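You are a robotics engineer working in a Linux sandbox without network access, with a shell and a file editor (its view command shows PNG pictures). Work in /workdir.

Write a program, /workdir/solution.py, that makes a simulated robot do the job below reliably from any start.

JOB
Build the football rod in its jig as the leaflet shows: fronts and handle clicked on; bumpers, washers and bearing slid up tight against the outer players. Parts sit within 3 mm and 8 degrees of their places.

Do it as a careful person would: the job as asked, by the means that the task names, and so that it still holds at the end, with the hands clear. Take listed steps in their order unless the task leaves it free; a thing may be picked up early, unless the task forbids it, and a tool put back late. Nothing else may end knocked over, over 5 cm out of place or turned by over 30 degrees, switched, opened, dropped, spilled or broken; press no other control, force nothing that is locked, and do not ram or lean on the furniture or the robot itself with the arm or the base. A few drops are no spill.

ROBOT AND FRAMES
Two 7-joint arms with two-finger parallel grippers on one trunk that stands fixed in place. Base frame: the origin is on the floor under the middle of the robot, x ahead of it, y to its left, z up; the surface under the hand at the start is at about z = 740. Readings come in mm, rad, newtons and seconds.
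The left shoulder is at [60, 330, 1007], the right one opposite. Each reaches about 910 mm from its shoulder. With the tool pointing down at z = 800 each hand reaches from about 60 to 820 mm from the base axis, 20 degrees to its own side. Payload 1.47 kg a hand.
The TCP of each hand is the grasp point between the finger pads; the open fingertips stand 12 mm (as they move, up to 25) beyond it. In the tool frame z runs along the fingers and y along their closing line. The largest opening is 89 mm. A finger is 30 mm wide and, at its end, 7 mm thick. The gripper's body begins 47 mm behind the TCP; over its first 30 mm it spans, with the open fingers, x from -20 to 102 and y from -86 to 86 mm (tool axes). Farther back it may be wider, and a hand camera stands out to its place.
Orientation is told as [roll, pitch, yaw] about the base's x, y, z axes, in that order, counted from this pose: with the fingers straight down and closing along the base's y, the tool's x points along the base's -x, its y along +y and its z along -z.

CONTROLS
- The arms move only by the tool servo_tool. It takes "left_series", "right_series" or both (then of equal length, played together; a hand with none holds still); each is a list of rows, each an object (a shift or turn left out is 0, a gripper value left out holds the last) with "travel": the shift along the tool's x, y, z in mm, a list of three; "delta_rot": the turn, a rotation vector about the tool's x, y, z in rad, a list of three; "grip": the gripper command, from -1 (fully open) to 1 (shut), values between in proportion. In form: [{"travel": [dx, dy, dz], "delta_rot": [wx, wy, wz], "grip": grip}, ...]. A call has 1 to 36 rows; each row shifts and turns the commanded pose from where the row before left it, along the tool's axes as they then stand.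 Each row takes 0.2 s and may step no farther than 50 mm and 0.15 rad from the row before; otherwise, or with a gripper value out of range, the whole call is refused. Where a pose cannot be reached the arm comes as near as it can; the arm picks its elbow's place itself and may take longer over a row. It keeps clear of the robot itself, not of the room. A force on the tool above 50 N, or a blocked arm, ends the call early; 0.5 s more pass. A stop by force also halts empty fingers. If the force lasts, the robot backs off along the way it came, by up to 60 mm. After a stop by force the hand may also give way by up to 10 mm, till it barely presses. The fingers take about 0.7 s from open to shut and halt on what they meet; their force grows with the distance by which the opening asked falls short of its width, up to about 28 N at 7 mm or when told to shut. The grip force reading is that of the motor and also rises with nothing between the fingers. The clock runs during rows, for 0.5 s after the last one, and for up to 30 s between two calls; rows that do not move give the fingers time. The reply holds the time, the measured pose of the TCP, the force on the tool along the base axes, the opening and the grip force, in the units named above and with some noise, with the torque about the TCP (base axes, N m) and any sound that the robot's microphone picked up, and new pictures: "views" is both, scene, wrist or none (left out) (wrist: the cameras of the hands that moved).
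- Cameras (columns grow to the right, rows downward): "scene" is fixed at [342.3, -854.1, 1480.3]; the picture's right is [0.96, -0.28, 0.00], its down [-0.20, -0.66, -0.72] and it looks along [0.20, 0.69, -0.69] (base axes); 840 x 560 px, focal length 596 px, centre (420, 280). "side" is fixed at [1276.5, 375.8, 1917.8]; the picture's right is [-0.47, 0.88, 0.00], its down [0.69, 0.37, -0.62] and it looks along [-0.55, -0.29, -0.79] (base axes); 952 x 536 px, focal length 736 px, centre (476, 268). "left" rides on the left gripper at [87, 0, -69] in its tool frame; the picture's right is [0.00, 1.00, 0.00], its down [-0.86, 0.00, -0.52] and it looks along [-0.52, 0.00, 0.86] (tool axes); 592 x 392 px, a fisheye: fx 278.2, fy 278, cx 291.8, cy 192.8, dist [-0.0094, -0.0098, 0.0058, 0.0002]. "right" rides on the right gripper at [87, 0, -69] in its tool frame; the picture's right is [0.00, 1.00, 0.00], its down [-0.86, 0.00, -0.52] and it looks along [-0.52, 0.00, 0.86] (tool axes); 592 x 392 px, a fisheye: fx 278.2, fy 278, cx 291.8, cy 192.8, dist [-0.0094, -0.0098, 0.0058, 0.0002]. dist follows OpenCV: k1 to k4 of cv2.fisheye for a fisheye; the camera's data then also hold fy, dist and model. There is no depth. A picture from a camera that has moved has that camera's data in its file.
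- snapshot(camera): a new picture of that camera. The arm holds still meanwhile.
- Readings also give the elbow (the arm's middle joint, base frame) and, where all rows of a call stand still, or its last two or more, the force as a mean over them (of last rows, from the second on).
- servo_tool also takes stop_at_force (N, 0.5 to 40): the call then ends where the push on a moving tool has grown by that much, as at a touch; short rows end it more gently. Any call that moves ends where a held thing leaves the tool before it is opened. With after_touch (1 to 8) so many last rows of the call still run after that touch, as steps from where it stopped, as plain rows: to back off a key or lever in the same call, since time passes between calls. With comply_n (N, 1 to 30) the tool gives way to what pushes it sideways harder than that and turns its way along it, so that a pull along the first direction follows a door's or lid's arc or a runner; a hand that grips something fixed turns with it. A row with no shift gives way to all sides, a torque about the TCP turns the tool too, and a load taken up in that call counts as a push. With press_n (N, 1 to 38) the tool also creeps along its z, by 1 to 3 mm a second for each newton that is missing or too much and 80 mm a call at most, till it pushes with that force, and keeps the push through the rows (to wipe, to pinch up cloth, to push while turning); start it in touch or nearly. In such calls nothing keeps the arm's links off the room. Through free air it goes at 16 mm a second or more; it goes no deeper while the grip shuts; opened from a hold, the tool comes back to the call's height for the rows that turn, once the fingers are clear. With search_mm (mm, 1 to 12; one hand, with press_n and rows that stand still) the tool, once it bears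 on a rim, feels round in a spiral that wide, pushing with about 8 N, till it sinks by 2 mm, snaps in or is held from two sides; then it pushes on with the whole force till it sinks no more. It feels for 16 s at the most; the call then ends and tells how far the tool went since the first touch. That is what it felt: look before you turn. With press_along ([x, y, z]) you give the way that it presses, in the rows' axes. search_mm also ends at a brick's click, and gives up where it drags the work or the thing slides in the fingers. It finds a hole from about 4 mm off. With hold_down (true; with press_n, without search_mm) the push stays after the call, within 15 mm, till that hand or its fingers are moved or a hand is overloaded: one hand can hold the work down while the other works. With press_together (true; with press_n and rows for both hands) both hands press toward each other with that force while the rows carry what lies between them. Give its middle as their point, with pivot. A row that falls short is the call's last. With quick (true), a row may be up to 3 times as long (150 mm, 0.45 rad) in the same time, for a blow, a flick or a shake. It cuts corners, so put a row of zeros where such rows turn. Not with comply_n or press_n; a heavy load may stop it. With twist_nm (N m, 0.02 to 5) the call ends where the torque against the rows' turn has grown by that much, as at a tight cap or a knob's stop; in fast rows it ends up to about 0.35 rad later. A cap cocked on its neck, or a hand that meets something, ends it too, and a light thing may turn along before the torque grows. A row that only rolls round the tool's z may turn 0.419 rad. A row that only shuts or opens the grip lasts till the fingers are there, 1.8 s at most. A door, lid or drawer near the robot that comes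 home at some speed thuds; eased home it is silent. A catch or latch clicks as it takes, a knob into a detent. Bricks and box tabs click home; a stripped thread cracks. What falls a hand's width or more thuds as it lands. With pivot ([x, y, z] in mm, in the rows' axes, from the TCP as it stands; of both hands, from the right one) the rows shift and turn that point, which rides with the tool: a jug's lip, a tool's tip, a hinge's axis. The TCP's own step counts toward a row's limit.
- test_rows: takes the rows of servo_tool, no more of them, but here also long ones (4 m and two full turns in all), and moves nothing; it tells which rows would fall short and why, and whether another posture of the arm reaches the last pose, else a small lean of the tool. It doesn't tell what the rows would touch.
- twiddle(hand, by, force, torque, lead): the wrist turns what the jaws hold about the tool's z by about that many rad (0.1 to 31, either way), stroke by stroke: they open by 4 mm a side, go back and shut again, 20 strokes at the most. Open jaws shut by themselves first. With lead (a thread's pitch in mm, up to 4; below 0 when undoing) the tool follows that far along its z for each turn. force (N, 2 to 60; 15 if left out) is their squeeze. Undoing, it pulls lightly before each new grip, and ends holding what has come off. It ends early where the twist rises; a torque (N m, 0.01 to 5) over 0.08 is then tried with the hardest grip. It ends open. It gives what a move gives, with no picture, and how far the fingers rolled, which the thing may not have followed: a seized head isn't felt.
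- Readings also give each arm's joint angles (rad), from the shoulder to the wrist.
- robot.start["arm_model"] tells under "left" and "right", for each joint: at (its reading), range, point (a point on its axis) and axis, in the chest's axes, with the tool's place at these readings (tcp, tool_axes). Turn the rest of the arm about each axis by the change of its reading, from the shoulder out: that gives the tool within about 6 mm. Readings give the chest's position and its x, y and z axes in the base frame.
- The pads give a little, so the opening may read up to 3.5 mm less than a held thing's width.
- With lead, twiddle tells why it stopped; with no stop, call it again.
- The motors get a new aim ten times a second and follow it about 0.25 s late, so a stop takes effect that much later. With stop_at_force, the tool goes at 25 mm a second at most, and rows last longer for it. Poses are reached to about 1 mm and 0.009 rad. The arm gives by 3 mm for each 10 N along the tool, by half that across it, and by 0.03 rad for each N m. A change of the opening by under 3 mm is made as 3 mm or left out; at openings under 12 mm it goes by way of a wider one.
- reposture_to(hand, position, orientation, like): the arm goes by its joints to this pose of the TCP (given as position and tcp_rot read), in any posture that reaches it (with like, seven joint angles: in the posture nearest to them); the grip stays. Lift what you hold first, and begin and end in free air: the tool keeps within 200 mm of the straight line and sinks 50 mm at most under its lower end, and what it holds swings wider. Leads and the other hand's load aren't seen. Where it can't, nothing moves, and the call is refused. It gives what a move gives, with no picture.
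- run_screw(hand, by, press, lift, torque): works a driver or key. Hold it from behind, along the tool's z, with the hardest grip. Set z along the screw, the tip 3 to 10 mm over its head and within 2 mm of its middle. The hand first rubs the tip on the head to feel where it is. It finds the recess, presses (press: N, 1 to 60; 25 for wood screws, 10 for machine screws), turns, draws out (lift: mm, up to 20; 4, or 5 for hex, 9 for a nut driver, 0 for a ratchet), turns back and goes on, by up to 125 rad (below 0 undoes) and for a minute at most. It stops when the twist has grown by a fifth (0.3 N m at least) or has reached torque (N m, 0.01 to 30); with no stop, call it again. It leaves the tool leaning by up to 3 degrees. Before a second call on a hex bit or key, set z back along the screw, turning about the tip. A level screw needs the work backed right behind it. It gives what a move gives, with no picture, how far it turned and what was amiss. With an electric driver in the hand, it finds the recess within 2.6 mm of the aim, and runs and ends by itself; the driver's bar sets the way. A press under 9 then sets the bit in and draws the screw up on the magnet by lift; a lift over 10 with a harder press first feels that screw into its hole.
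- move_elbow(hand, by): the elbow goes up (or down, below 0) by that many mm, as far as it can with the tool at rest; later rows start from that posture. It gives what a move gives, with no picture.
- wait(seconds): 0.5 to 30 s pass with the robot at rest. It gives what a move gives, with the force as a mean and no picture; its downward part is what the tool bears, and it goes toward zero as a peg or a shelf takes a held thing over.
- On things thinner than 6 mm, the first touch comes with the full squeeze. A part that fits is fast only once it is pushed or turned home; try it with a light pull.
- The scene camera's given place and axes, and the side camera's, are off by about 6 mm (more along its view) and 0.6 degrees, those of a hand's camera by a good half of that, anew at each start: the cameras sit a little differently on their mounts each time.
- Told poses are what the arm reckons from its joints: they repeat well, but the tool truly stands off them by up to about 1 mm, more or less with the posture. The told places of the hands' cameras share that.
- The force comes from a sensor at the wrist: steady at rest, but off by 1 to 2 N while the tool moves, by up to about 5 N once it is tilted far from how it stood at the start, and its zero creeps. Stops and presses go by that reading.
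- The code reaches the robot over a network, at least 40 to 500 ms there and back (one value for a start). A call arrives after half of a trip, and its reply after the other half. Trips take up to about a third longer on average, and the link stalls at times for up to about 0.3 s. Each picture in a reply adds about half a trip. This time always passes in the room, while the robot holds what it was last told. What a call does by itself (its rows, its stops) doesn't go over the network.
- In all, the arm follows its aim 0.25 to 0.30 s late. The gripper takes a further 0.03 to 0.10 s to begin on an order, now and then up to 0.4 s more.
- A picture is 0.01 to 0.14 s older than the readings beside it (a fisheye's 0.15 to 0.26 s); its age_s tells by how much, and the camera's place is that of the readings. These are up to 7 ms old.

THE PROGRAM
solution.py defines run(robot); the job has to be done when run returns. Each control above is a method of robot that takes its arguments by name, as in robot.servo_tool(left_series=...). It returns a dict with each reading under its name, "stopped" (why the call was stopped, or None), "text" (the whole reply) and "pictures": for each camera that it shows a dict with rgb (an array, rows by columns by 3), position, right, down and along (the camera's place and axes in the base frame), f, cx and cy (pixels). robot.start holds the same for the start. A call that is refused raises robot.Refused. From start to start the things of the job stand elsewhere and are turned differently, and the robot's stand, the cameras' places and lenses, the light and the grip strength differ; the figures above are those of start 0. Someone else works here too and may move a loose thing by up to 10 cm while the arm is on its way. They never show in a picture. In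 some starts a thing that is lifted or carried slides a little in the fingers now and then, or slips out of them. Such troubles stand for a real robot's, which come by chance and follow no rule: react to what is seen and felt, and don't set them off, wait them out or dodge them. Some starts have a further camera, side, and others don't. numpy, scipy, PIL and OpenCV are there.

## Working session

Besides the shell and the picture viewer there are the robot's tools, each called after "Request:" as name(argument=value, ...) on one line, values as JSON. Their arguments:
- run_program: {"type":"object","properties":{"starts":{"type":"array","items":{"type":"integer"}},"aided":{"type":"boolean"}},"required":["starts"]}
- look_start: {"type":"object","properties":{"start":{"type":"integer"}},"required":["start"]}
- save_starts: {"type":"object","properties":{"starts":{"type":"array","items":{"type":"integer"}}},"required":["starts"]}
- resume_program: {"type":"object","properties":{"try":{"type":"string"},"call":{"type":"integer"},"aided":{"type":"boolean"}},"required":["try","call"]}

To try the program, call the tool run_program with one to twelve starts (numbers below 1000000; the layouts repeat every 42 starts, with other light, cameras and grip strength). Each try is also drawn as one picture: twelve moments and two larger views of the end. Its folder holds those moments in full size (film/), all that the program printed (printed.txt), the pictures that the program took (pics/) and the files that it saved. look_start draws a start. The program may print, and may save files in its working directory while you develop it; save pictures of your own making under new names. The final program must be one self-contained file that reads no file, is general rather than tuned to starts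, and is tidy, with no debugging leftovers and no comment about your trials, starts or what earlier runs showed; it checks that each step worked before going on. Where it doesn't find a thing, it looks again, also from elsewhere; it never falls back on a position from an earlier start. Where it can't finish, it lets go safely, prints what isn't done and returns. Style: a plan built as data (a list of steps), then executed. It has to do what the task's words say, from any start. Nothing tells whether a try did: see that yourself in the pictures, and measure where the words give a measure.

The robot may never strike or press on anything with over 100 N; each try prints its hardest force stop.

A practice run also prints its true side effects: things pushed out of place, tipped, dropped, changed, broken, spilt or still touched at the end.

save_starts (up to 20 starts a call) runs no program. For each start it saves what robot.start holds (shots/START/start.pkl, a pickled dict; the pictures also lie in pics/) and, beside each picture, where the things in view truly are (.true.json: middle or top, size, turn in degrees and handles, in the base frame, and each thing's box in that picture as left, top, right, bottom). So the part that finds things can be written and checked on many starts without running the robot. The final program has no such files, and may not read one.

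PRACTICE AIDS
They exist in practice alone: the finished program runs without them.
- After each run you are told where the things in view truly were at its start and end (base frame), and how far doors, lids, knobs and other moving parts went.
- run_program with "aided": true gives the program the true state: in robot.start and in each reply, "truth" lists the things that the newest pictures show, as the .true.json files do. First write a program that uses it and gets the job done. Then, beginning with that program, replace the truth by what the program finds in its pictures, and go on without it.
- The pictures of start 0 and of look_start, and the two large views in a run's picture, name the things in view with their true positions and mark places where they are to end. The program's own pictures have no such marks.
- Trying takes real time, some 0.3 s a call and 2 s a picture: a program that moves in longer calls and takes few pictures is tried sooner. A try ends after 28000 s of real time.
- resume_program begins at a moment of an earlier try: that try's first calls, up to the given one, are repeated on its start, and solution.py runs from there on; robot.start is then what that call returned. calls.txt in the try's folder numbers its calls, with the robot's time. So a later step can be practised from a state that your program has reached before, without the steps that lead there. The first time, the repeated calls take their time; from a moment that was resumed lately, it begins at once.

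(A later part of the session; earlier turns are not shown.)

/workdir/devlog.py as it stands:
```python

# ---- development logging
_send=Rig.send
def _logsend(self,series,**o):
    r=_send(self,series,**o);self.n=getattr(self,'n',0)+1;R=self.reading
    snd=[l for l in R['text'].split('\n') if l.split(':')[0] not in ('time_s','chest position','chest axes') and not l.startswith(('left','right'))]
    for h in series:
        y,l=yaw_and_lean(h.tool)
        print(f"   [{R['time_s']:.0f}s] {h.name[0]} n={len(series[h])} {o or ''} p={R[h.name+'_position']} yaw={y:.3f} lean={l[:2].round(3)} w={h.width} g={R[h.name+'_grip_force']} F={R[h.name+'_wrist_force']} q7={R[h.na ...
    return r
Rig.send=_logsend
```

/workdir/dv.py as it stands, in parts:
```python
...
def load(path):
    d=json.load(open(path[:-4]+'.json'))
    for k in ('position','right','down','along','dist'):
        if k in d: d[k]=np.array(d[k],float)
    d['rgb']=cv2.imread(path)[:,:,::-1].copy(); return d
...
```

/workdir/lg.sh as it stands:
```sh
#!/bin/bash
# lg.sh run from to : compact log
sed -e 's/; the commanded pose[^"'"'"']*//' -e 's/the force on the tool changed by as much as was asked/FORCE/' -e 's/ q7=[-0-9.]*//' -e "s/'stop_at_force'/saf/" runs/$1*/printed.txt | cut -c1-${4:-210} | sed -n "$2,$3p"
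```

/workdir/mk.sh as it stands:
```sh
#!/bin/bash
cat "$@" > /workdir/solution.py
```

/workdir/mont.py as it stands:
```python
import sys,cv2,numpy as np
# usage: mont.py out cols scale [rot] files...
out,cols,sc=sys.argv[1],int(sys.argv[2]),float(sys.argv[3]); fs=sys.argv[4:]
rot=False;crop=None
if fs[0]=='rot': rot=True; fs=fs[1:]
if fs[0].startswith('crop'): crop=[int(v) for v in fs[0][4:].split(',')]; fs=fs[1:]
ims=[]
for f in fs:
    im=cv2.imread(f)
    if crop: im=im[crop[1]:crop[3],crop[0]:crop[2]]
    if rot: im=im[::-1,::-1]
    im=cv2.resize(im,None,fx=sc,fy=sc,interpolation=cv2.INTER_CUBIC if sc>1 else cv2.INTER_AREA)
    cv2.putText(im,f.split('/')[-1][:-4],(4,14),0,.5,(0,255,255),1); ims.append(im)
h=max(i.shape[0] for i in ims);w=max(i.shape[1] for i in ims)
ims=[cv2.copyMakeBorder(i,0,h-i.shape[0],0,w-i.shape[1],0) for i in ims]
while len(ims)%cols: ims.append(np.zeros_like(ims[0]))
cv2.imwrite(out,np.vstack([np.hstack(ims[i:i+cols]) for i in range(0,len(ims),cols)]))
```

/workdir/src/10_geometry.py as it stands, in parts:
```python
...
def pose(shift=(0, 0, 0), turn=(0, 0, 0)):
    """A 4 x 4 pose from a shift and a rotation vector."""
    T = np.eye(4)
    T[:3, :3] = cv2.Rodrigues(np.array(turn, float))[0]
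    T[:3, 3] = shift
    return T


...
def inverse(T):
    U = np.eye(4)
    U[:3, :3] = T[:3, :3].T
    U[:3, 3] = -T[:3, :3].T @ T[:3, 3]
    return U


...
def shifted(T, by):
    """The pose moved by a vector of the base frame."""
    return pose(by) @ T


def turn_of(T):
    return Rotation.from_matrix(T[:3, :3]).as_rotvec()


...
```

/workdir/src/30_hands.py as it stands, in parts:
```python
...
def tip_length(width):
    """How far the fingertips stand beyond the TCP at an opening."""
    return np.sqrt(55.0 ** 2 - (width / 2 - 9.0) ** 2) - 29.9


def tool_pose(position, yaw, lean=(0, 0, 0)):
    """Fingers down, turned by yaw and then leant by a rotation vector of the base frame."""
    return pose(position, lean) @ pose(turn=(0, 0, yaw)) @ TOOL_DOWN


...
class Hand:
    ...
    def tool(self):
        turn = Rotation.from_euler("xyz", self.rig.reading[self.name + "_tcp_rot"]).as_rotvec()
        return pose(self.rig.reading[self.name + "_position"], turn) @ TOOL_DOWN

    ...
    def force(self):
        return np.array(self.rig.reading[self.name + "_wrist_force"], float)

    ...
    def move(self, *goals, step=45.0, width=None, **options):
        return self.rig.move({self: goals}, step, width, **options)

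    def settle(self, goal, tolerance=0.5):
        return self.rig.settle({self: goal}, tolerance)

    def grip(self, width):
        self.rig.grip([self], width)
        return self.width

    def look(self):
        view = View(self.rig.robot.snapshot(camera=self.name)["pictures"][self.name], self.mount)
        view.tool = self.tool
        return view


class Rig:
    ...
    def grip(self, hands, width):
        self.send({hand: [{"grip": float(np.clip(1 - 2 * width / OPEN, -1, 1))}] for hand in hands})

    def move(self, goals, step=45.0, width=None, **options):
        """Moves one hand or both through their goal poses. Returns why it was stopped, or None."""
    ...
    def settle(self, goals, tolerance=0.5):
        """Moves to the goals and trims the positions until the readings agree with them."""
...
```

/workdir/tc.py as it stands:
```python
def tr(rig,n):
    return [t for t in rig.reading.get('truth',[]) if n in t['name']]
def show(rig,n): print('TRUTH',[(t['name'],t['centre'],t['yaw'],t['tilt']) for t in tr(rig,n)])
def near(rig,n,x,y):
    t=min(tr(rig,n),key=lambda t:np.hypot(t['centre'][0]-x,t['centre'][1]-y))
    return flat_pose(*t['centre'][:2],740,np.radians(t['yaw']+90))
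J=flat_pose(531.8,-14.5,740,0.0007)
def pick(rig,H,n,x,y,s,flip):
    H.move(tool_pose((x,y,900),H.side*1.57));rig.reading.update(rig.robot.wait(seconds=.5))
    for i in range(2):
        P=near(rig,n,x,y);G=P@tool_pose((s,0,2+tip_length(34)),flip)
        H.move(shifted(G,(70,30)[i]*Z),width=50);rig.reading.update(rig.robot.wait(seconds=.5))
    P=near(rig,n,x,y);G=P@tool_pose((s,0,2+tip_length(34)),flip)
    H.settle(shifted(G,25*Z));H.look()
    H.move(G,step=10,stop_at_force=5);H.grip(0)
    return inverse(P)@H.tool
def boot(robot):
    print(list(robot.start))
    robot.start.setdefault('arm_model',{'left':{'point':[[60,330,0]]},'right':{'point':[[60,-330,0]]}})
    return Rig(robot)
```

```bash
cd /workdir; ./lg.sh 011 292 310; ./lg.sh 011 100 137; ./lg.sh 011 176 200; tail -90 runs/011_start0/calls.txt | grep -n snapshot; ls runs/011_start0/pics/*.png | tail -40 | xargs -n1 basename | tr '\n' ' '
```

```text
TRUTH [('rod bearing', [544.0, -480.0, 797.0], -173.0, 89)]
   [537s] r n=17 {saf: 20} p=[544.3, -278.6, 811.7] yaw=-1.586 lean=[-0.014  0.005] w=37.6 g=27.6 F=[2.3, -14.8, -1.5] 
   [539s] r n=7 {saf: 10} p=[544.6, -266.7, 811.9] yaw=-1.585 lean=[-0.014  0.007] w=37.6 g=27.3 F=[1.9, -14.5, -1.3] 
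ON [ 0.  -5.  -0.3]
   [540s] r n=1  p=[544.5, -266.7, 811.9] yaw=-1.585 lean=[-0.014  0.007] w=49.5 g=0.2 F=[0.6, -0.6, -0.2] 
   [542s] r n=2  p=[543.6, -255.9, 872.0] yaw=-1.567 lean=[-0.     0.007] w=49.5 g=0.0 F=[0.2, -0.7, -0.6] 
TRUTH [('rod bearing', [545.0, -268.0, 796.0], -173.0, 89)]
   [543s] r n=3  p=[640.0, -237.5, 870.1] yaw=-1.566 lean=[-0.002  0.002] w=41.6 g=0.1 F=[0.5, -0.8, -0.4] 
   [544s] r n=2  p=[639.9, -237.3, 820.5] yaw=-1.566 lean=[-0.002  0.002] w=41.6 g=0.2 F=[0.8, -0.6, 0.0] 
   [546s] r n=1  p=[640.4, -237.0, 798.7] yaw=-1.574 lean=[-0.002  0.   ] w=41.6 g=0.0 F=[0.8, -0.6, -0.1] 
   [547s] r n=4 {saf: 4} p=[639.9, -236.8, 780.4] yaw=-1.574 lean=[-0.002  0.001] w=41.6 g=0.0 F=[0.6, -0.6, -0.5] 
   [548s] r n=1  p=[639.8, -236.9, 780.5] yaw=-1.574 lean=[-0.002  0.   ] w=31.7 g=27.9 F=[0.4, -0.6, -0.5] 
   [550s] r n=4  p=[639.1, -237.3, 855.7] yaw=-1.574 lean=[-0.002  0.001] w=31.7 g=27.9 F=[0.6, -0.8, -0.9] 
   [552s] r n=8  p=[580.4, -446.9, 853.0] yaw=-1.573 lean=[ 0.002 -0.   ] w=0.0 g=21.6 F=[0.6, 0.0, -0.2] ['stopped in row 6 (right hand): the held thing left the tool']
   [554s] r n=6  p=[544.9, -570.8, 812.4] yaw=-1.573 lean=[ 0.002 -0.   ] w=0.0 g=21.8 F=[0.8, -0.7, -0.3] 
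TRUTH [('rod handle', [570.0, -349.0, 756.0], 2.0, 90)]
   [555s] r n=1  p=[545.3, -554.0, 812.0] yaw=-1.573 lean=[ 0. -0.] w=0.0 g=21.4 F=[0.6, -0.7, -0.2] 
   [556s] r n=1  p=[545.4, -553.9, 812.1] yaw=-1.573 lean=[ 0. -0.] w=0.0 g=21.5 F=[0.6, -0.9, -0.3] 
   [557s] r n=1  p=[545.4, -553.8, 813.2] yaw=-1.573 lean=[ 0. -0.] w=0.0 g=21.5 F=[0.5, -0.8, -0.3] 
   [317s] l n=8  p=[639.5, 54.6, 870.6] yaw=1.573 lean=[-0.003  0.002] w=40.3 g=0.1 F=[-0.1, -0.1, 0.0] 
   [318s] l n=2  p=[639.7, 53.2, 819.4] yaw=1.573 lean=[-0.003  0.004] w=40.3 g=0.0 F=[0.2, 0.0, 0.4] 
   [320s] l n=1  p=[639.2, 52.3, 819.2] yaw=1.573 lean=[-0.003  0.004] w=40.3 g=0.1 F=[0.1, 0.0, 0.1] 
   [321s] l n=1  p=[639.6, 53.3, 820.7] yaw=1.573 lean=[-0.003  0.002] w=40.3 g=0.1 F=[0.1, 0.1, 0.2] 
   [321s] l n=1  p=[639.7, 53.2, 820.8] yaw=1.573 lean=[-0.003  0.002] w=40.3 g=0.0 F=[0.0, 0.1, 0.2] 
   [323s] l n=1  p=[640.9, 52.8, 799.3] yaw=1.564 lean=[ 0.005 -0.   ] w=40.3 g=0.0 F=[0.2, -0.1, 0.3] 
   [325s] l n=1  p=[639.9, 53.2, 798.2] yaw=1.564 lean=[ 0.005 -0.   ] w=40.3 g=0.2 F=[0.1, 0.0, 0.4] 
   [326s] l n=1  p=[639.9, 53.2, 798.3] yaw=1.564 lean=[ 0.005 -0.   ] w=40.3 g=0.1 F=[0.1, 0.0, 0.4] 
   [327s] l n=1  p=[639.7, 53.0, 799.3] yaw=1.564 lean=[ 0.005 -0.   ] w=40.3 g=0.1 F=[0.2, 0.1, 0.3] 
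   [328s] l n=4 {saf: 4} p=[639.3, 53.2, 781.1] yaw=1.564 lean=[ 0.005 -0.   ] w=40.3 g=0.2 F=[0.0, 0.2, 0.3] 
   [330s] l n=1  p=[639.8, 53.2, 781.1] yaw=1.564 lean=[ 0.005 -0.   ] w=28.4 g=5.1 F=[0.1, 0.2, 0.2] 
   [331s] l n=4  p=[639.3, 53.5, 855.9] yaw=1.564 lean=[ 0.005 -0.   ] w=28.4 g=5.7 F=[0.2, -0.1, -0.3] 
   [334s] l n=6  p=[544.9, 281.5, 854.5] yaw=1.564 lean=[0.005 0.002] w=28.4 g=5.8 F=[0.3, -0.1, 0.5] 
   [335s] l n=2  p=[545.2, 281.9, 813.8] yaw=1.564 lean=[0.007 0.003] w=28.4 g=5.5 F=[0.5, -0.3, 0.3] 
TRUTH [('rod bumper', [545.0, 277.0, 796.0], 176.0, 90), ('rod bumper', [640.0, -17.0, 763.0], -180.0, 90)]
   [336s] l n=1  p=[545.0, 264.9, 813.3] yaw=1.566 lean=[0.005 0.001] w=28.4 g=5.5 F=[0.1, 0.4, 0.1] 
   [337s] l n=1  p=[544.8, 264.7, 814.3] yaw=1.566 lean=[0.005 0.001] w=28.4 g=5.7 F=[-0.1, 0.1, 0.0] 
   [338s] l n=3  p=[544.9, 261.0, 814.5] yaw=1.566 lean=[0.005 0.001] w=28.4 g=5.5 F=[0.3, 1.3, 0.0] 
IN [-0.1 -0.7  0.4] [0.3 1.3 0. ]
   [339s] l n=3  p=[545.1, 257.6, 814.3] yaw=1.565 lean=[0.007 0.002] w=28.4 g=6.0 F=[1.1, 1.1, -0.5] 
IN [ 0.1 -4.1  0.2] [ 1.1  1.1 -0.5]
   [340s] l n=3  p=[545.1, 252.7, 814.1] yaw=1.566 lean=[0.005 0.001] w=28.4 g=5.1 F=[1.5, 0.6, -0.3] 
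IN [ 0.1 -9.   0. ] [ 1.5  0.6 -0.3]
   [342s] l n=3  p=[545.1, 248.8, 813.6] yaw=1.566 lean=[0.005 0.001] w=29.0 g=6.9 F=[0.6, 0.2, 0.3] 
IN [  0.1 -12.9  -0.5] [0.6 0.2 0.3]
   [343s] l n=3  p=[545.1, 245.0, 814.4] yaw=1.566 lean=[0.005 0.001] w=29.7 g=8.7 F=[0.6, 0.9, -0.6] 
IN [  0.1 -16.7   0.3] [ 0.6  0.9 -0.6]
   [344s] l n=3  p=[544.8, 240.9, 813.8] yaw=1.566 lean=[0.005 0.001] w=29.7 g=8.7 F=[0.1, 0.2, 0.1] 
IN [ -0.2 -20.8  -0.3] [0.1 0.2 0.1]
   [346s] l n=3  p=[545.0, 236.9, 813.5] yaw=1.566 lean=[0.005 0.001] w=29.7 g=9.0 F=[0.1, 0.1, 0.1] 
IN [  0.  -24.8  -0.6] [0.1 0.1 0.1]
   [347s] l n=3  p=[545.2, 233.4, 813.7] yaw=1.564 lean=[0.005 0.002] w=29.7 g=8.7 F=[0.0, 0.2, 0.0] 
IN [  0.2 -28.3  -0.4] [0.  0.2 0. ]
TRUTH [('rod bumper', [545.0, 228.0, 796.0], 178.0, 90), ('rod bumper', [640.0, -17.0, 763.0], -180.0, 90)]
   [349s] l n=2 {saf: 20} p=[545.0, 210.8, 813.7] yaw=1.564 lean=[0.005 0.002] w=29.7 g=8.7 F=[0.5, 0.2, 0.4] 
   [351s] l n=7 {saf: 10} p=[545.0, 204.3, 814.0] yaw=1.569 lean=[0.01  0.004] w=29.7 g=8.5 F=[-0.1, 7.3, 1.7] 
ON [ 0.  -0.9 -0.1]
   [353s] l n=1  p=[544.7, 204.2, 814.1] yaw=1.568 lean=[0.01  0.004] w=41.9 g=0.0 F=[-1.5, -0.4, 0.9] 
   [402s] r n=21 {saf: 20} p=[547.4, -239.3, 812.7] yaw=-1.569 lean=[-0.004  0.003] w=29.7 g=8.2 F=[-2.2, -1.6, 3.0] 
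   [404s] r n=7 {saf: 10} p=[547.2, -233.5, 812.9] yaw=-1.573 lean=[-0.007  0.005] w=29.7 g=8.4 F=[0.1, -1.9, 0.4] ["stopped in row 7 (right hand): FORCE's line, as far along as the tool got"]
ON [ 1.7  0.5 -0.5]
   [405s] r n=1  p=[547.9, -232.8, 812.4] yaw=-1.571 lean=[-0.007  0.005] w=42.2 g=0.0 F=[-1.1, -0.7, 0.5] 
   [406s] r n=2  p=[547.2, -233.5, 872.7] yaw=-1.573 lean=[-0.007  0.005] w=41.9 g=0.0 F=[0.5, -0.5, -0.2] 
TRUTH [('rod bumper', [545.0, 202.0, 795.0], 179.0, 90), ('rod bumper', [547.0, -229.0, 795.0], -180.0, 90)]
   [409s] r n=5  p=[450.5, -400.1, 948.8] yaw=-1.571 lean=[ 0.001 -0.001] w=41.9 g=0.0 F=[0.9, -0.1, -0.4] 
   [412s] l n=9  p=[639.3, 100.4, 873.0] yaw=1.565 lean=[ 0. -0.] w=41.9 g=0.1 F=[0.0, -0.2, 0.3] 
   [413s] l n=2  p=[640.0, 100.8, 823.9] yaw=1.567 lean=[-0.    -0.002] w=41.9 g=0.1 F=[0.2, -0.1, 0.5] 
   [414s] l n=1  p=[639.7, 100.9, 823.9] yaw=1.567 lean=[-0.    -0.002] w=41.9 g=0.0 F=[0.2, -0.2, 0.4] 
   [415s] l n=1  p=[639.8, 100.7, 822.7] yaw=1.567 lean=[-0.    -0.002] w=41.9 g=0.2 F=[0.1, 0.0, 0.4] 
   [416s] l n=1  p=[639.8, 100.7, 822.8] yaw=1.567 lean=[-0.    -0.002] w=41.9 g=0.0 F=[0.2, -0.1, 0.4] 
   [417s] l n=1  p=[639.3, 101.5, 800.9] yaw=1.576 lean=[ 0. -0.] w=41.9 g=0.1 F=[0.0, 0.0, -0.1] 
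   [418s] l n=1  p=[640.7, 101.4, 802.4] yaw=1.576 lean=[ 0.    -0.002] w=41.9 g=0.0 F=[0.2, -0.2, 0.2] 
   [419s] l n=1  p=[640.1, 101.1, 801.0] yaw=1.576 lean=[ 0.    -0.002] w=41.9 g=0.1 F=[0.3, -0.1, 0.2] 
   [420s] l n=4 {saf: 4} p=[639.8, 100.9, 783.5] yaw=1.576 lean=[ 0.    -0.002] w=41.9 g=0.1 F=[0.2, 0.1, 0.3] 
   [421s] l n=1  p=[639.6, 100.8, 783.4] yaw=1.576 lean=[ 0.    -0.002] w=31.7 g=27.8 F=[0.2, 0.1, 0.4] 
   [423s] l n=4  p=[640.2, 101.2, 858.3] yaw=1.576 lean=[ 0.    -0.002] w=31.7 g=28.0 F=[0.2, 0.0, 0.0] 
   [425s] l n=5  p=[544.4, 268.7, 855.8] yaw=1.574 lean=[-0.002 -0.004] w=31.7 g=27.7 F=[0.2, -0.2, 0.4] 
   [426s] l n=2  p=[544.7, 269.3, 815.1] yaw=1.576 lean=[ 0.    -0.002] w=31.7 g=27.9 F=[0.3, 0.0, 0.3] 
   [427s] l n=1  p=[545.1, 268.2, 816.3] yaw=1.576 lean=[ 0.    -0.002] w=31.7 g=27.9 F=[0.2, 0.0, 0.3] 
   [428s] l n=1  p=[545.3, 269.2, 815.1] yaw=1.576 lean=[ 0.    -0.002] w=31.7 g=27.9 F=[0.4, -0.1, 0.2] 
   [429s] l n=1  p=[544.0, 268.2, 814.9] yaw=1.576 lean=[ 0.    -0.002] w=31.7 g=27.8 F=[0.2, -0.1, 0.3] 
TRUTH [('rod washer', [544.0, 265.0, 796.0], 180.0, 90), ('rod washer', [641.0, -67.0, 764.0], 180.0, 90)]
   [430s] l n=1  p=[544.5, 251.5, 815.7] yaw=1.576 lean=[ 0.    -0.002] w=31.7 g=27.8 F=[0.1, -0.1, 0.2] 
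1:347 484.3 s snapshot
4:350 487.3 s snapshot
10:356 493.0 s snapshot
17:363 500.1 s snapshot
19:365 501.9 s snapshot
25:371 508.6 s snapshot
42:388 528.0 s snapshot
45:391 539.0 s snapshot
48:394 541.8 s snapshot
51:397 544.6 s snapshot
55:401 548.5 s snapshot
57:403 550.2 s snapshot
60:406 554.1 s snapshot
85:431 584.1 s snapshot
88:434 586.8 s snapshot
90:436 588.0 s snapshot
265_left.png 268_left.png 280_left.png 283_left.png 286_left.png 291_right.png 297_right.png 299_right.png 306_right.png 319_right.png 323_right.png 326_right.png 333_left.png 339_left.png 342_left.png 348_left.png 354_left.png 357_left.png 360_left.png 366_right.png 373_right.png 375_right.png 379_right.png 387_right.png 390_right.png 393_right.png 399_right.png 407_right.png 409_right.png 415_right.png 433_right.png 436_right.png 439_right.png 442_right.png 446_right.png 448_right.png 452_right.png 478_right.png 481_right.png 483_right.png 
```

```bash
cd /workdir; cat > t7.py <<'EOF'
def run(robot):
    rig=boot(robot);L,R=rig.hands;H=R
    A=np.array([545.2,-126,796.])
    H.aim=tool_pose((543.6,-255.9,812),-1.567)
    for i in range(5):
        H.move(shifted(H.aim,(0,3,0)),step=2);print('IN',H.tool[:3,3].round(1),H.force)
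    show(rig,'bearing');show(rig,'washer')
    H.move(shifted(H.aim,(0,-14,0)),step=4);H.aim=H.tool;H.grip(50);H.move(shifted(H.aim,60*Z));H.look();show(rig,'bearing')
    name,y,z,half,dia='handle',-237,764,55,32
    g=tool_pose((0,0,tip_length(dia)-10),-np.pi/2)
    G=pose((640,y,z))@g
    H.move(shifted(G,90*Z),width=dia+10);H.settle(shifted(G,18*Z))
    H.move(shifted(H.aim,-18*Z),step=6,stop_at_force=4);H.grip(0);g=shifted(H.tool,(-640,-y,-z));H.look()
    H.move(shifted(H.aim,60*Z),step=20);H.look()
    E=A+(0,-(370+half),0)
    H.move(shifted(g,E+(0,-20,28)),step=25)
    if H.width<10: print('LOST');return
    H.settle(shifted(g,E+(0,-20,0)));H.look();show(rig,name)
    H.settle(shifted(g,E+(0,-3,0)))
    goal=shifted(g,E)
    H.move(shifted(H.aim,(0,15,0)),step=3,stop_at_force=6);H.look()
    H.move(shifted(H.aim,(0,80,0)),step=4,stop_at_force=6);H.look();show(rig,name)
    for i in range(20):
        T=H.tool;W=goal.copy();W[1,3]=T[1,3]
        off=W[:3,3]-T[:3,3];turn=turn_of(W@inverse(T))
        N=H.aim.copy();N[:3,:3]=pose(turn=.7*turn)[:3,:3]@N[:3,:3];N[:3,3]+=.7*off+(0,3,0)
        H.move(N,step=2)
        print('IN',(H.tool[:3,3]-g[:3,3]-E).round(1),H.force,rig.reading['right_moment'],[t['centre'] for t in tr(rig,'handle')])
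        if abs(H.force[1])>44 or 'heard' in rig.reading['text'] or H.width<10: break
    H.look();show(rig,'rod')
    for i in range(4):
        if abs(H.force[1])>2: H.move(shifted(H.aim,(0,.5*H.force[1],0)),step=4)
    H.aim=H.tool
    H.grip(dia+12);H.move(shifted(H.aim,60*Z));H.look()
    R.move(tool_pose((500,-400,950),-1.57));R.look();robot.wait(seconds=3);rig.reading.update(robot.snapshot(camera='scene'));show(rig,'')
EOF
./mk.sh src/*.py devlog.py tc.py t7.py; sed -n 388,392p runs/011_start0/calls.txt
```

```text
388 528.0 s snapshot
389 536.7 s servo_tool
390 538.8 s servo_tool
391 539.0 s snapshot
392 540.5 s servo_tool
```

Request:
resume_program(try="011_start0", call=390, aided=true)

```text
start 0: the program ran to its end; ended at 587 s after 44 calls; force stops 0; side effects: none; picture: runs/012_start0/film.png
truly, at the start (base frame, mm): player back middle [746.0, -385.0, 747.0], turned 106.0 degrees; player back middle [517.0, -341.0, 747.0], turned -123.0 degrees; player back middle [548.0, -515.0, 747.0], turned 50.0 degrees; football rod middle [740.0, -70.0, 772.0], turned -179.0 degrees; rod washer middle [640.0, 98.0, 764.0], turned -180.0 degrees; rod bumper middle [640.0, 48.0, 763.0], turned -180.0 degrees; rod bumper middle [640.0, -17.0, 763.0], turned -180.0 degrees; rod washer middle [640.0, -67.0, 764.0], turned -180.0 degrees; rod bearing middle [640.0, -122.0, 767.0], turned -180.0 degrees; player front middle [501.0, 346.0, 747.0], turned 167.0 degrees; player front middle [635.0, 265.0, 747.0], turned -30.0 degrees; player front middle [636.0, 369.0, 747.0], turned 80.0 degrees; rod handle middle [640.0, -237.0, 764.0], turned -180.0 degrees; fittings rack middle [639.0, -92.0, 749.0], turned -90.0 degrees; rod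 rest middle [739.0, -70.0, 756.0], turned -89.0 degrees
truly, at the end (base frame, mm): player back middle [532.0, -200.0, 789.0], turned -90.0 degrees; player back middle [532.0, 170.0, 789.0], turned -90.0 degrees; player back middle [532.0, -15.0, 789.0], turned -90.0 degrees; football rod middle [546.0, -124.0, 796.0], turned 180.0 degrees; rod washer middle [546.0, 216.0, 795.0], turned 180.0 degrees; rod bumper middle [546.0, 201.0, 795.0], turned 180.0 degrees; rod bumper middle [546.0, -229.0, 795.0], turned -179.0 degrees; rod washer middle [546.0, -244.0, 795.0], turned -177.0 degrees; rod bearing middle [546.0, -262.0, 796.0], turned -178.0 degrees; player front middle [532.0, 170.0, 803.0], turned -90.0 degrees; player front middle [532.0, -199.0, 803.0], turned -90.0 degrees; player front middle [532.0, -15.0, 803.0], turned -90.0 degrees; rod handle middle [546.0, -489.0, 795.0], turned 180.0 degrees; fittings rack middle [640.0, -92.0, 749.0], turned -90.0 degrees
 hand): the force on the tool changed by as much as was asked; the commanded pose now lies on the row's line, as far along as the tool got"]
TRUTH [('rod handle', [545.0, -490.0, 796.0], -175.0, 90)]
   [575s] r n=2  p=[544.9, -489.1, 810.6] yaw=-1.564 lean=[-0.     0.005] w=31.7 g=28.0 F=[1.3, -5.9, -1.0] q7=-1.901 
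IN [-0.4 61.7  0.1] [ 1.3 -5.9 -1. ] [0.05, 0.07, -0.04] [[545.0, -490.0, 796.0]]
   [576s] r n=2  p=[544.7, -488.9, 810.5] yaw=-1.571 lean=[0.002 0.002] w=31.7 g=27.9 F=[0.6, -9.5, -1.4] q7=-1.897 
IN [-0.6 61.9  0. ] [ 0.6 -9.5 -1.4] [-0.01, 0.08, 0.0] [[545.0, -490.0, 796.0]]
   [577s] r n=2  p=[544.8, -488.0, 810.7] yaw=-1.571 lean=[ 0.002 -0.   ] w=31.7 g=28.0 F=[0.2, -12.2, -2.6] q7=-1.897 ['heard: snap']
IN [-0.5 62.8  0.2] [  0.2 -12.2  -2.6] [-0.04, 0.04, 0.02] [[545.0, -489.0, 796.0]]
TRUTH [('football rod', [546.0, -124.0, 796.0], -180.0, 90), ('rod washer', [546.0, 216.0, 795.0], -180.0, 90), ('rod bumper', [546.0, 202.0, 795.0], -180.0, 90), ('rod bumper', [546.0, -229.0, 795.0], -178.0, 90), ('rod washer', [545.0, -243.0, 795.0], -176.0, 90), ('rod bearing', [545.0, -262.0, 796.0], -177.0, 90), ('rod handle', [545.0, -489.0, 796.0], -179.0, 90)]
   [578s] r n=2  p=[545.0, -488.2, 810.3] yaw=-1.569 lean=[0.004 0.   ] w=31.7 g=27.9 F=[0.8, -4.1, -2.4] q7=-1.901 
   [579s] r n=1  p=[545.9, -488.1, 810.3] yaw=-1.567 lean=[0.003 0.002] w=31.7 g=27.8 F=[0.6, -1.4, -2.5] q7=-1.902 
   [580s] r n=1  p=[546.2, -488.1, 810.5] yaw=-1.558 lean=[0.004 0.   ] w=43.6 g=0.0 F=[0.7, -0.7, -0.3] q7=-1.911 
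   [582s] r n=2  p=[545.0, -488.0, 870.9] yaw=-1.558 lean=[0.004 0.   ] w=43.6 g=0.0 F=[0.6, -0.7, -0.3] q7=-1.908 
   [583s] r n=3  p=[498.5, -400.6, 950.7] yaw=-1.558 lean=[ 0.    -0.005] w=43.6 g=0.0 F=[0.4, -0.7, -0.2] q7=-1.745 
TRUTH [('player back', [532.0, -200.0, 789.0], -90.0, 0), ('player back', [532.0, 170.0, 789.0], -90.0, 0), ('player back', [532.0, -15.0, 789.0], -90.0, 0), ('football rod', [546.0, -124.0, 796.0], 180.0, 90), ('rod washer', [546.0, 216.0, 795.0], 180.0, 90), ('rod bumper', [546.0, 201.0, 795.0], 180.0, 90), ('rod bumper', [546.0, -229.0, 795.0], -179.0, 90), ('rod washer', [546.0, -244.0, 795.0], -177.0, 90), ('rod bearing', [546.0, -262.0, 796.0], -178.0, 90), ('player front', [532.0, 170.0, 803.0], -90.0, 0), ('player front', [532.0, -199.0, 803.0], -90.0, 0), ('player front', [532.0, -15.0, 803.0], -90.0, 0), ('rod handle', [546.0, -489.0, 795.0], 180.0, 90), ('fittings rack', [640.0, -92.0, 749.0], -90.0, 0)]
```

```bash
cd /workdir; ./lg.sh 012 2 50 250
```

```text
   [539s] r n=2  p=[544.5, -264.0, 811.5] yaw=-1.583 lean=[-0.012  0.004] w=37.6 g=28.1 F=[1.9, -14.6, -1.2] 
IN [ 544.5 -264.   811.5] [  1.9 -14.6  -1.2]
   [540s] r n=2  p=[544.6, -261.5, 811.6] yaw=-1.585 lean=[-0.012  0.004] w=37.6 g=27.4 F=[1.6, -16.2, -1.0] 
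IN [ 544.6 -261.5  811.6] [  1.6 -16.2  -1. ]
   [542s] r n=2  p=[544.7, -261.4, 811.6] yaw=-1.585 lean=[-0.012  0.005] w=37.6 g=27.9 F=[0.6, -18.8, -0.5] 
IN [ 544.7 -261.4  811.6] [  0.6 -18.8  -0.5]
   [543s] r n=2  p=[544.8, -261.3, 811.6] yaw=-1.586 lean=[-0.014  0.005] w=37.6 g=27.5 F=[0.3, -23.1, -0.1] 
IN [ 544.8 -261.3  811.6] [  0.3 -23.1  -0.1]
   [544s] r n=2  p=[544.9, -261.1, 811.6] yaw=-1.589 lean=[-0.016  0.007] w=37.6 g=27.1 F=[-0.2, -27.3, 0.5] 
IN [ 544.9 -261.1  811.6] [ -0.2 -27.3   0.5]
TRUTH [('rod bearing', [545.0, -262.0, 796.0], -172.0, 89)]
TRUTH [('rod washer', [547.0, 216.0, 795.0], 179.0, 90), ('rod washer', [545.0, -243.0, 795.0], -171.0, 89)]
   [545s] r n=4  p=[544.7, -261.4, 811.6] yaw=-1.579 lean=[-0.011  0.005] w=37.6 g=28.0 F=[1.8, -9.0, -2.2] 
   [547s] r n=1  p=[544.7, -261.5, 811.6] yaw=-1.579 lean=[-0.011  0.005] w=49.5 g=0.1 F=[0.6, -0.6, -0.3] 
   [548s] r n=2  p=[544.1, -256.2, 872.2] yaw=-1.573 lean=[-0.002  0.003] w=49.5 g=0.1 F=[0.9, -0.3, -0.2] 
TRUTH [('rod bearing', [545.0, -262.0, 796.0], -177.0, 90)]
   [550s] r n=3  p=[640.6, -235.9, 868.4] yaw=-1.566 lean=[0.002 0.003] w=41.6 g=0.1 F=[0.5, -0.3, -0.4] 
   [551s] r n=3  p=[639.7, -236.7, 797.2] yaw=-1.564 lean=[ 0.003 -0.002] w=41.6 g=0.1 F=[0.8, -0.5, 0.1] 
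   [552s] r n=1  p=[639.7, -236.9, 795.9] yaw=-1.564 lean=[0.003 0.   ] w=41.6 g=0.1 F=[0.5, -0.5, 0.0] 
   [553s] r n=1  p=[639.7, -236.9, 796.0] yaw=-1.564 lean=[ 0.003 -0.002] w=41.6 g=0.1 F=[0.5, -0.4, 0.0] 
   [554s] r n=1  p=[640.6, -237.1, 797.0] yaw=-1.564 lean=[0.003 0.   ] w=41.6 g=0.1 F=[0.6, -0.5, -0.3] 
   [555s] r n=4 {saf: 4} p=[640.2, -236.8, 778.2] yaw=-1.564 lean=[0.003 0.   ] w=41.6 g=0.1 F=[0.6, -0.7, -0.3] 
   [556s] r n=1  p=[640.1, -236.8, 778.5] yaw=-1.564 lean=[0.003 0.   ] w=31.7 g=28.5 F=[0.4, -0.8, -0.1] 
   [558s] r n=4  p=[639.9, -237.2, 838.9] yaw=-1.564 lean=[0.003 0.   ] w=31.7 g=28.2 F=[0.5, -0.6, -1.0] 
   [562s] r n=14  p=[545.5, -570.7, 838.9] yaw=-1.564 lean=[ 0.003 -0.002] w=31.7 g=28.3 F=[0.6, -0.7, -1.0] 
   [563s] r n=2  p=[545.4, -571.2, 810.9] yaw=-1.564 lean=[ 0.003 -0.002] w=31.7 g=27.9 F=[0.8, -0.7, -0.3] 
   [564s] r n=1  p=[545.3, -571.1, 810.6] yaw=-1.564 lean=[0.003 0.   ] w=31.7 g=28.1 F=[0.9, -0.7, -0.6] 
TRUTH [('rod handle', [545.0, -572.0, 796.0], -180.0, 90)]
   [565s] r n=1  p=[544.6, -554.0, 810.1] yaw=-1.564 lean=[0.003 0.   ] w=31.7 g=27.5 F=[0.1, -0.6, -0.7] 
   [566s] r n=1  p=[545.0, -553.9, 811.2] yaw=-1.564 lean=[0.003 0.   ] w=31.7 g=27.9 F=[0.5, -0.7, -0.9] 
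   [567s] r n=1  p=[546.1, -554.0, 809.9] yaw=-1.564 lean=[ 0.003 -0.002] w=31.7 g=27.6 F=[0.7, -0.8, -0.8] 
   [568s] r n=1  p=[545.0, -553.7, 810.9] yaw=-1.564 lean=[0.003 0.   ] w=31.7 g=27.5 F=[0.7, -0.8, -0.9] 
   [569s] r n=6 {saf: 6} p=[545.2, -538.0, 810.6] yaw=-1.564 lean=[0.002 0.   ] w=31.7 g=27.8 F=[0.5, -1.1, -1.9] 
   [574s] r n=21 {saf: 6} p=[544.9, -489.3, 810.5] yaw=-1.569 lean=[ 0.    -0.002] w=31.7 g=28.0 F=[0.6, -1.9, -0.9] ["stopped in row 16 (right hand): FORCE's line, as far along as the tool got"]
TRUTH [('rod handle', [545.0, -490.0, 796.0], -175.0, 90)]
   [575s] r n=2  p=[544.9, -489.1, 810.6] yaw=-1.564 lean=[-0.     0.005] w=31.7 g=28.0 F=[1.3, -5.9, -1.0] 
IN [-0.4 61.7  0.1] [ 1.3 -5.9 -1. ] [0.05, 0.07, -0.04] [[545.0, -490.0, 796.0]]
   [576s] r n=2  p=[544.7, -488.9, 810.5] yaw=-1.571 lean=[0.002 0.002] w=31.7 g=27.9 F=[0.6, -9.5, -1.4] 
IN [-0.6 61.9  0. ] [ 0.6 -9.5 -1.4] [-0.01, 0.08, 0.0] [[545.0, -490.0, 796.0]]
   [577s] r n=2  p=[544.8, -488.0, 810.7] yaw=-1.571 lean=[ 0.002 -0.   ] w=31.7 g=28.0 F=[0.2, -12.2, -2.6] ['heard: snap']
IN [-0.5 62.8  0.2] [  0.2 -12.2  -2.6] [-0.04, 0.04, 0.02] [[545.0, -489.0, 796.0]]
TRUTH [('football rod', [546.0, -124.0, 796.0], -180.0, 90), ('rod washer', [546.0, 216.0, 795.0], -180.0, 90), ('rod bumper', [546.0, 202.0, 795.0], -180.0, 90), ('rod bumper', [546.0, -229.0, 795.0], -178.0, 90), ('rod washer', [545.0, -243.0, 795.
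   [578s] r n=2  p=[545.0, -488.2, 810.3] yaw=-1.569 lean=[0.004 0.   ] w=31.7 g=27.9 F=[0.8, -4.1, -2.4] 
   [579s] r n=1  p=[545.9, -488.1, 810.3] yaw=-1.567 lean=[0.003 0.002] w=31.7 g=27.8 F=[0.6, -1.4, -2.5] 
   [580s] r n=1  p=[546.2, -488.1, 810.5] yaw=-1.558 lean=[0.004 0.   ] w=43.6 g=0.0 F=[0.7, -0.7, -0.3] 
   [582s] r n=2  p=[545.0, -488.0, 870.9] yaw=-1.558 lean=[0.004 0.   ] w=43.6 g=0.0 F=[0.6, -0.7, -0.3] 
   [583s] r n=3  p=[498.5, -400.6, 950.7] yaw=-1.558 lean=[ 0.    -0.005] w=43.6 g=0.0 F=[0.4, -0.7, -0.2] 
TRUTH [('player back', [532.0, -200.0, 789.0], -90.0, 0), ('player back', [532.0, 170.0, 789.0], -90.0, 0), ('player back', [532.0, -15.0, 789.0], -90.0, 0), ('football rod', [546.0, -124.0, 796.0], 180.0, 90), ('rod washer', [546.0, 216.0, 795.0], 1
```

View /workdir/runs/012_start0/film.png

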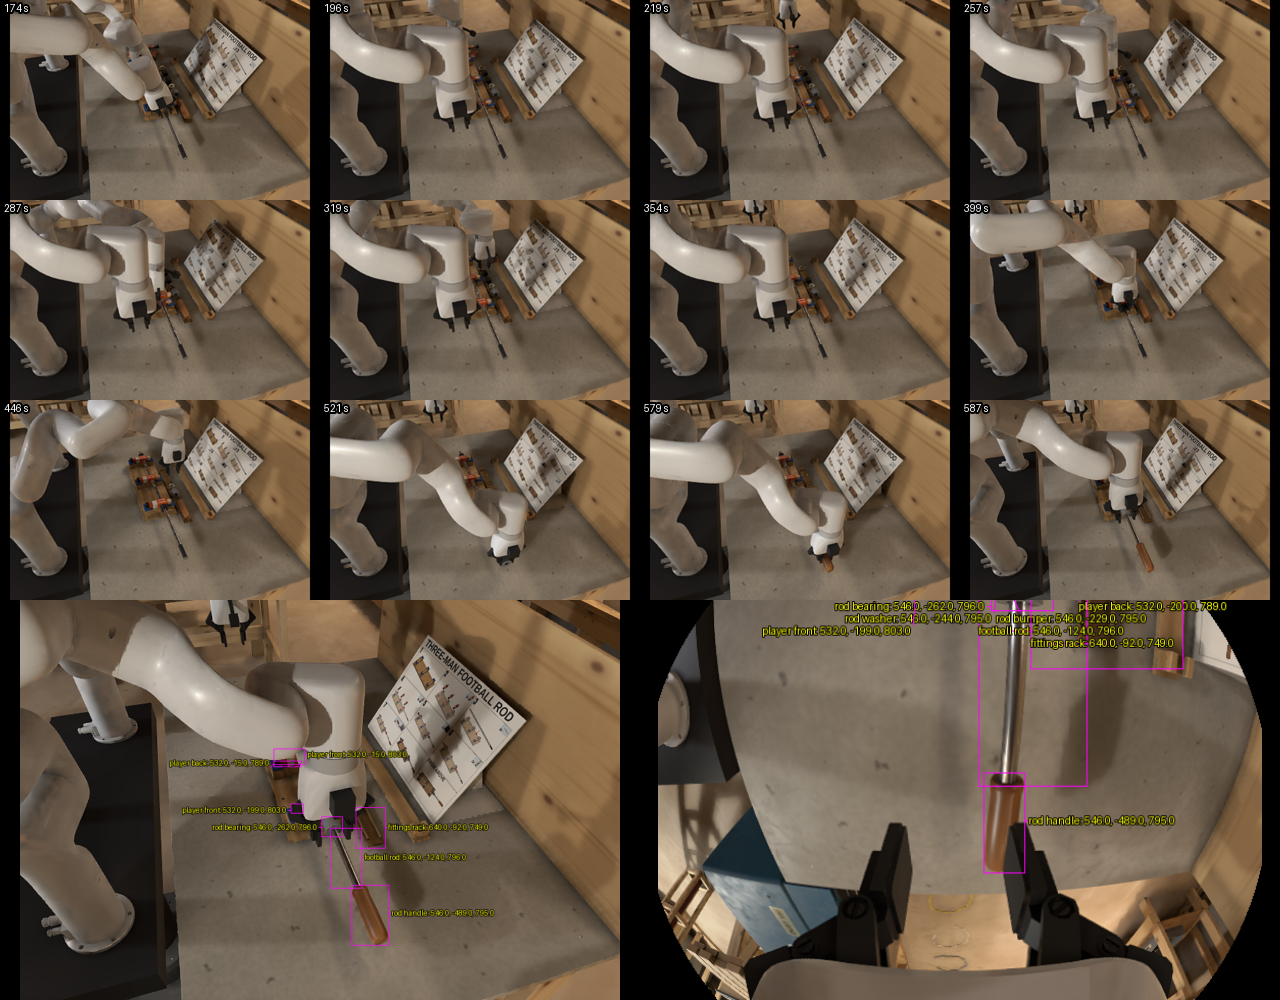

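```bash
cd /workdir; grep -n "football rod" runs/008_start0/printed.txt | cut -c1-200; ./lg.sh 008 118 140 200; python mont.py tmp/a.png 4 0.5 $(for i in $(seq 0 19); do ls shots/$i/pics/*scene.png; done); ls shots/3/pics; python - <<'EOF'
import pickle
for i in range(20):
    s=pickle.load(open(f'/workdir/shots/{i}/start.pkl','rb'))
    print(i,list(s['pictures']),s['left_position'],s['right_position'],s['chest position'],s['pictures']['scene']['position'],s['pictures']['scene']['f'])
EOF
```

```text
112:TRUTH [('football rod', [545.0, -126.0, 811.0], 178.0, 90), ('football rod leaflet', [884.0, -75.0, 873.0], -90.0, 0)]
117:TRUTH [('football rod', [545.0, -126.0, 796.0], 180.0, 90), ('football rod leaflet', [884.0, -75.0, 873.0], -90.0, 0)]
122:TRUTH [('football rod', [546.0, -126.0, 796.0], 180.0, 90), ('football rod leaflet', [884.0, -75.0, 873.0], -90.0, 0)]
   [174s] l n=1  p=[540.0, 42.7, 809.0] yaw=1.572 lean=[-0.008 -0.302] w=34.0 g=0.1 F=[0.1, -0.1, 0.3] 
   [174s] r n=1  p=[540.7, -261.1, 809.9] yaw=-1.569 lean=[ 0.002 -0.299] w=34.0 g=0.0 F=[0.3, -0.1, -0.2] 
   [176s] l n=2  p=[525.4, 43.6, 856.7] yaw=1.572 lean=[-0.008 -0.302] w=34.0 g=0.0 F=[0.1, -0.1, 0.2] 
   [176s] r n=2  p=[525.5, -261.5, 854.8] yaw=-1.569 lean=[ 0.002 -0.297] w=34.0 g=0.1 F=[0.2, 0.0, 0.1] 
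TRUTH [('football rod', [546.0, -126.0, 796.0], 180.0, 90), ('football rod leaflet', [884.0, -75.0, 873.0], -90.0, 0)]
TRUTH [('player back', [532.0, -200.0, 789.0], -90.0, 0), ('player back', [532.0, 170.0, 789.0], -90.0, 0), ('player back', [532.0, -15.0, 789.0], -90.0, 0)]
000_left.json
000_left.png
000_left.true.json
000_right.json
000_right.png
000_right.true.json
000_scene.json
000_scene.png
000_scene.true.json
000_side.json
000_side.png
000_side.true.json
0 ['scene', 'right', 'left', 'side'] [449.4, 111.2, 1038.0] [357.4, -160.1, 1094.1] [-0.1, -0.0, 1006.9] [ 342.3 -854.1 1480.3] 595.7
1 ['scene', 'right', 'left', 'side'] [450.3, 107.0, 1049.5] [423.9, -185.4, 1066.9] [0.0, -0.0, 1007.0] [ 787.3 -530.  1751.4] 560.2
2 ['scene', 'right', 'left', 'side'] [455.5, 221.9, 1064.4] [437.0, -151.9, 1011.2] [0.0, 0.0, 1007.1] [ 767.1 -647.9 1560.4] 573.2
3 ['scene', 'right', 'left', 'side'] [425.1, 183.7, 1014.0] [431.8, -167.1, 1035.5] [-0.0, 0.0, 1007.1] [ 302.2 1025.6 1465.7] 655.7
4 ['scene', 'right', 'left', 'side'] [450.2, 105.7, 1001.3] [414.1, -206.9, 1078.5] [-0.1, -0.1, 1007.0] [ 288.3 -744.2 1623.9] 609.3
5 ['scene', 'right', 'left', 'side'] [438.2, 148.9, 1043.7] [371.7, -123.7, 1069.9] [-0.0, 0.1, 1007.0] [ 325.7 -789.3 1533.4] 585.4
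6 ['scene', 'right', 'left', 'side'] [436.7, 232.5, 1011.3] [431.0, -168.3, 1002.9] [0.1, 0.1, 1007.1] [ 470.  -662.6 1596.1] 549.2
7 ['scene', 'right', 'left', 'side'] [436.4, 154.1, 1005.6] [359.5, -157.1, 1087.6] [-0.0, -0.2, 1007.0] [ 139.  -738.4 1397.6] 711.8
8 ['scene', 'right', 'left', 'side'] [557.1, 312.8, 1010.7] [376.8, -105.5, 1066.6] [-0.2, -0.2, 1007.2] [ 103.8 -719.1 1513.4] 689.9
9 ['scene', 'right', 'left', 'side'] [502.3, 270.5, 1000.7] [450.0, -112.0, 1018.0] [0.1, 0.0, 1006.9] [ 248.9 -695.7 1490.7] 657.1
10 ['scene', 'right', 'left', 'side'] [439.9, 143.3, 1054.3] [465.5, -292.5, 1002.6] [-0.0, 0.0, 1007.1] [  90.9  764.2 1394.4] 550.9
11 ['scene', 'right', 'left', 'side'] [432.6, 163.7, 1072.3] [427.2, -179.3, 1067.6] [0.2, 0.0, 1007.0] [ 101.6  939.2 1786.6] 769.3
12 ['scene', 'right', 'left', 'side'] [417.9, 199.5, 1015.8] [447.7, -117.5, 1041.9] [-0.2, 0.1, 1007.3] [ 335.4  893.6 1535.8] 532.3
13 ['scene', 'right', 'left', 'side'] [397.4, 237.0, 1096.2] [445.5, -124.8, 1059.1] [-0.0, -0.1, 1007.0] [ 230.1  933.7 1414.6] 620.6
14 ['scene', 'right', 'left', 'side'] [421.8, 189.6, 1059.8] [448.3, -114.6, 1031.2] [-0.1, -0.1, 1007.0] [ 229.1 1123.6 1686. ] 769.3
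15 ['scene', 'right', 'left', 'side'] [489.0, 331.1, 1000.5] [433.5, -161.3, 1004.4] [0.1, 0.0, 1007.0] [1005.6 -503.6 1569.4] 540.9
16 ['scene', 'right', 'left', 'side'] [434.7, 159.6, 1071.2] [419.3, -195.9, 1020.3] [0.2, -0.2, 1006.9] [ 106.2  767.3 1398.4] 716.3
17 ['scene', 'right', 'left', 'side'] [380.4, 91.0, 1057.7] [384.3, -257.7, 1080.2] [-0.0, 0.1, 1007.0] [1069.3 -277.6 1690.3] 662.5
18 ['scene', 'right', 'left', 'side'] [413.9, 207.3, 1063.4] [383.6, -78.5, 1094.2] [-0.2, 0.0, 1006.9] [  50.4 1075.4 1707.1] 769.3
19 ['scene', 'right', 'left', 'side'] [443.4, 132.6, 1048.4] [478.6, -275.7, 1008.6] [0.0, -0.0, 1007.0] [ 194.6 1019.8 1594. ] 769.3
```

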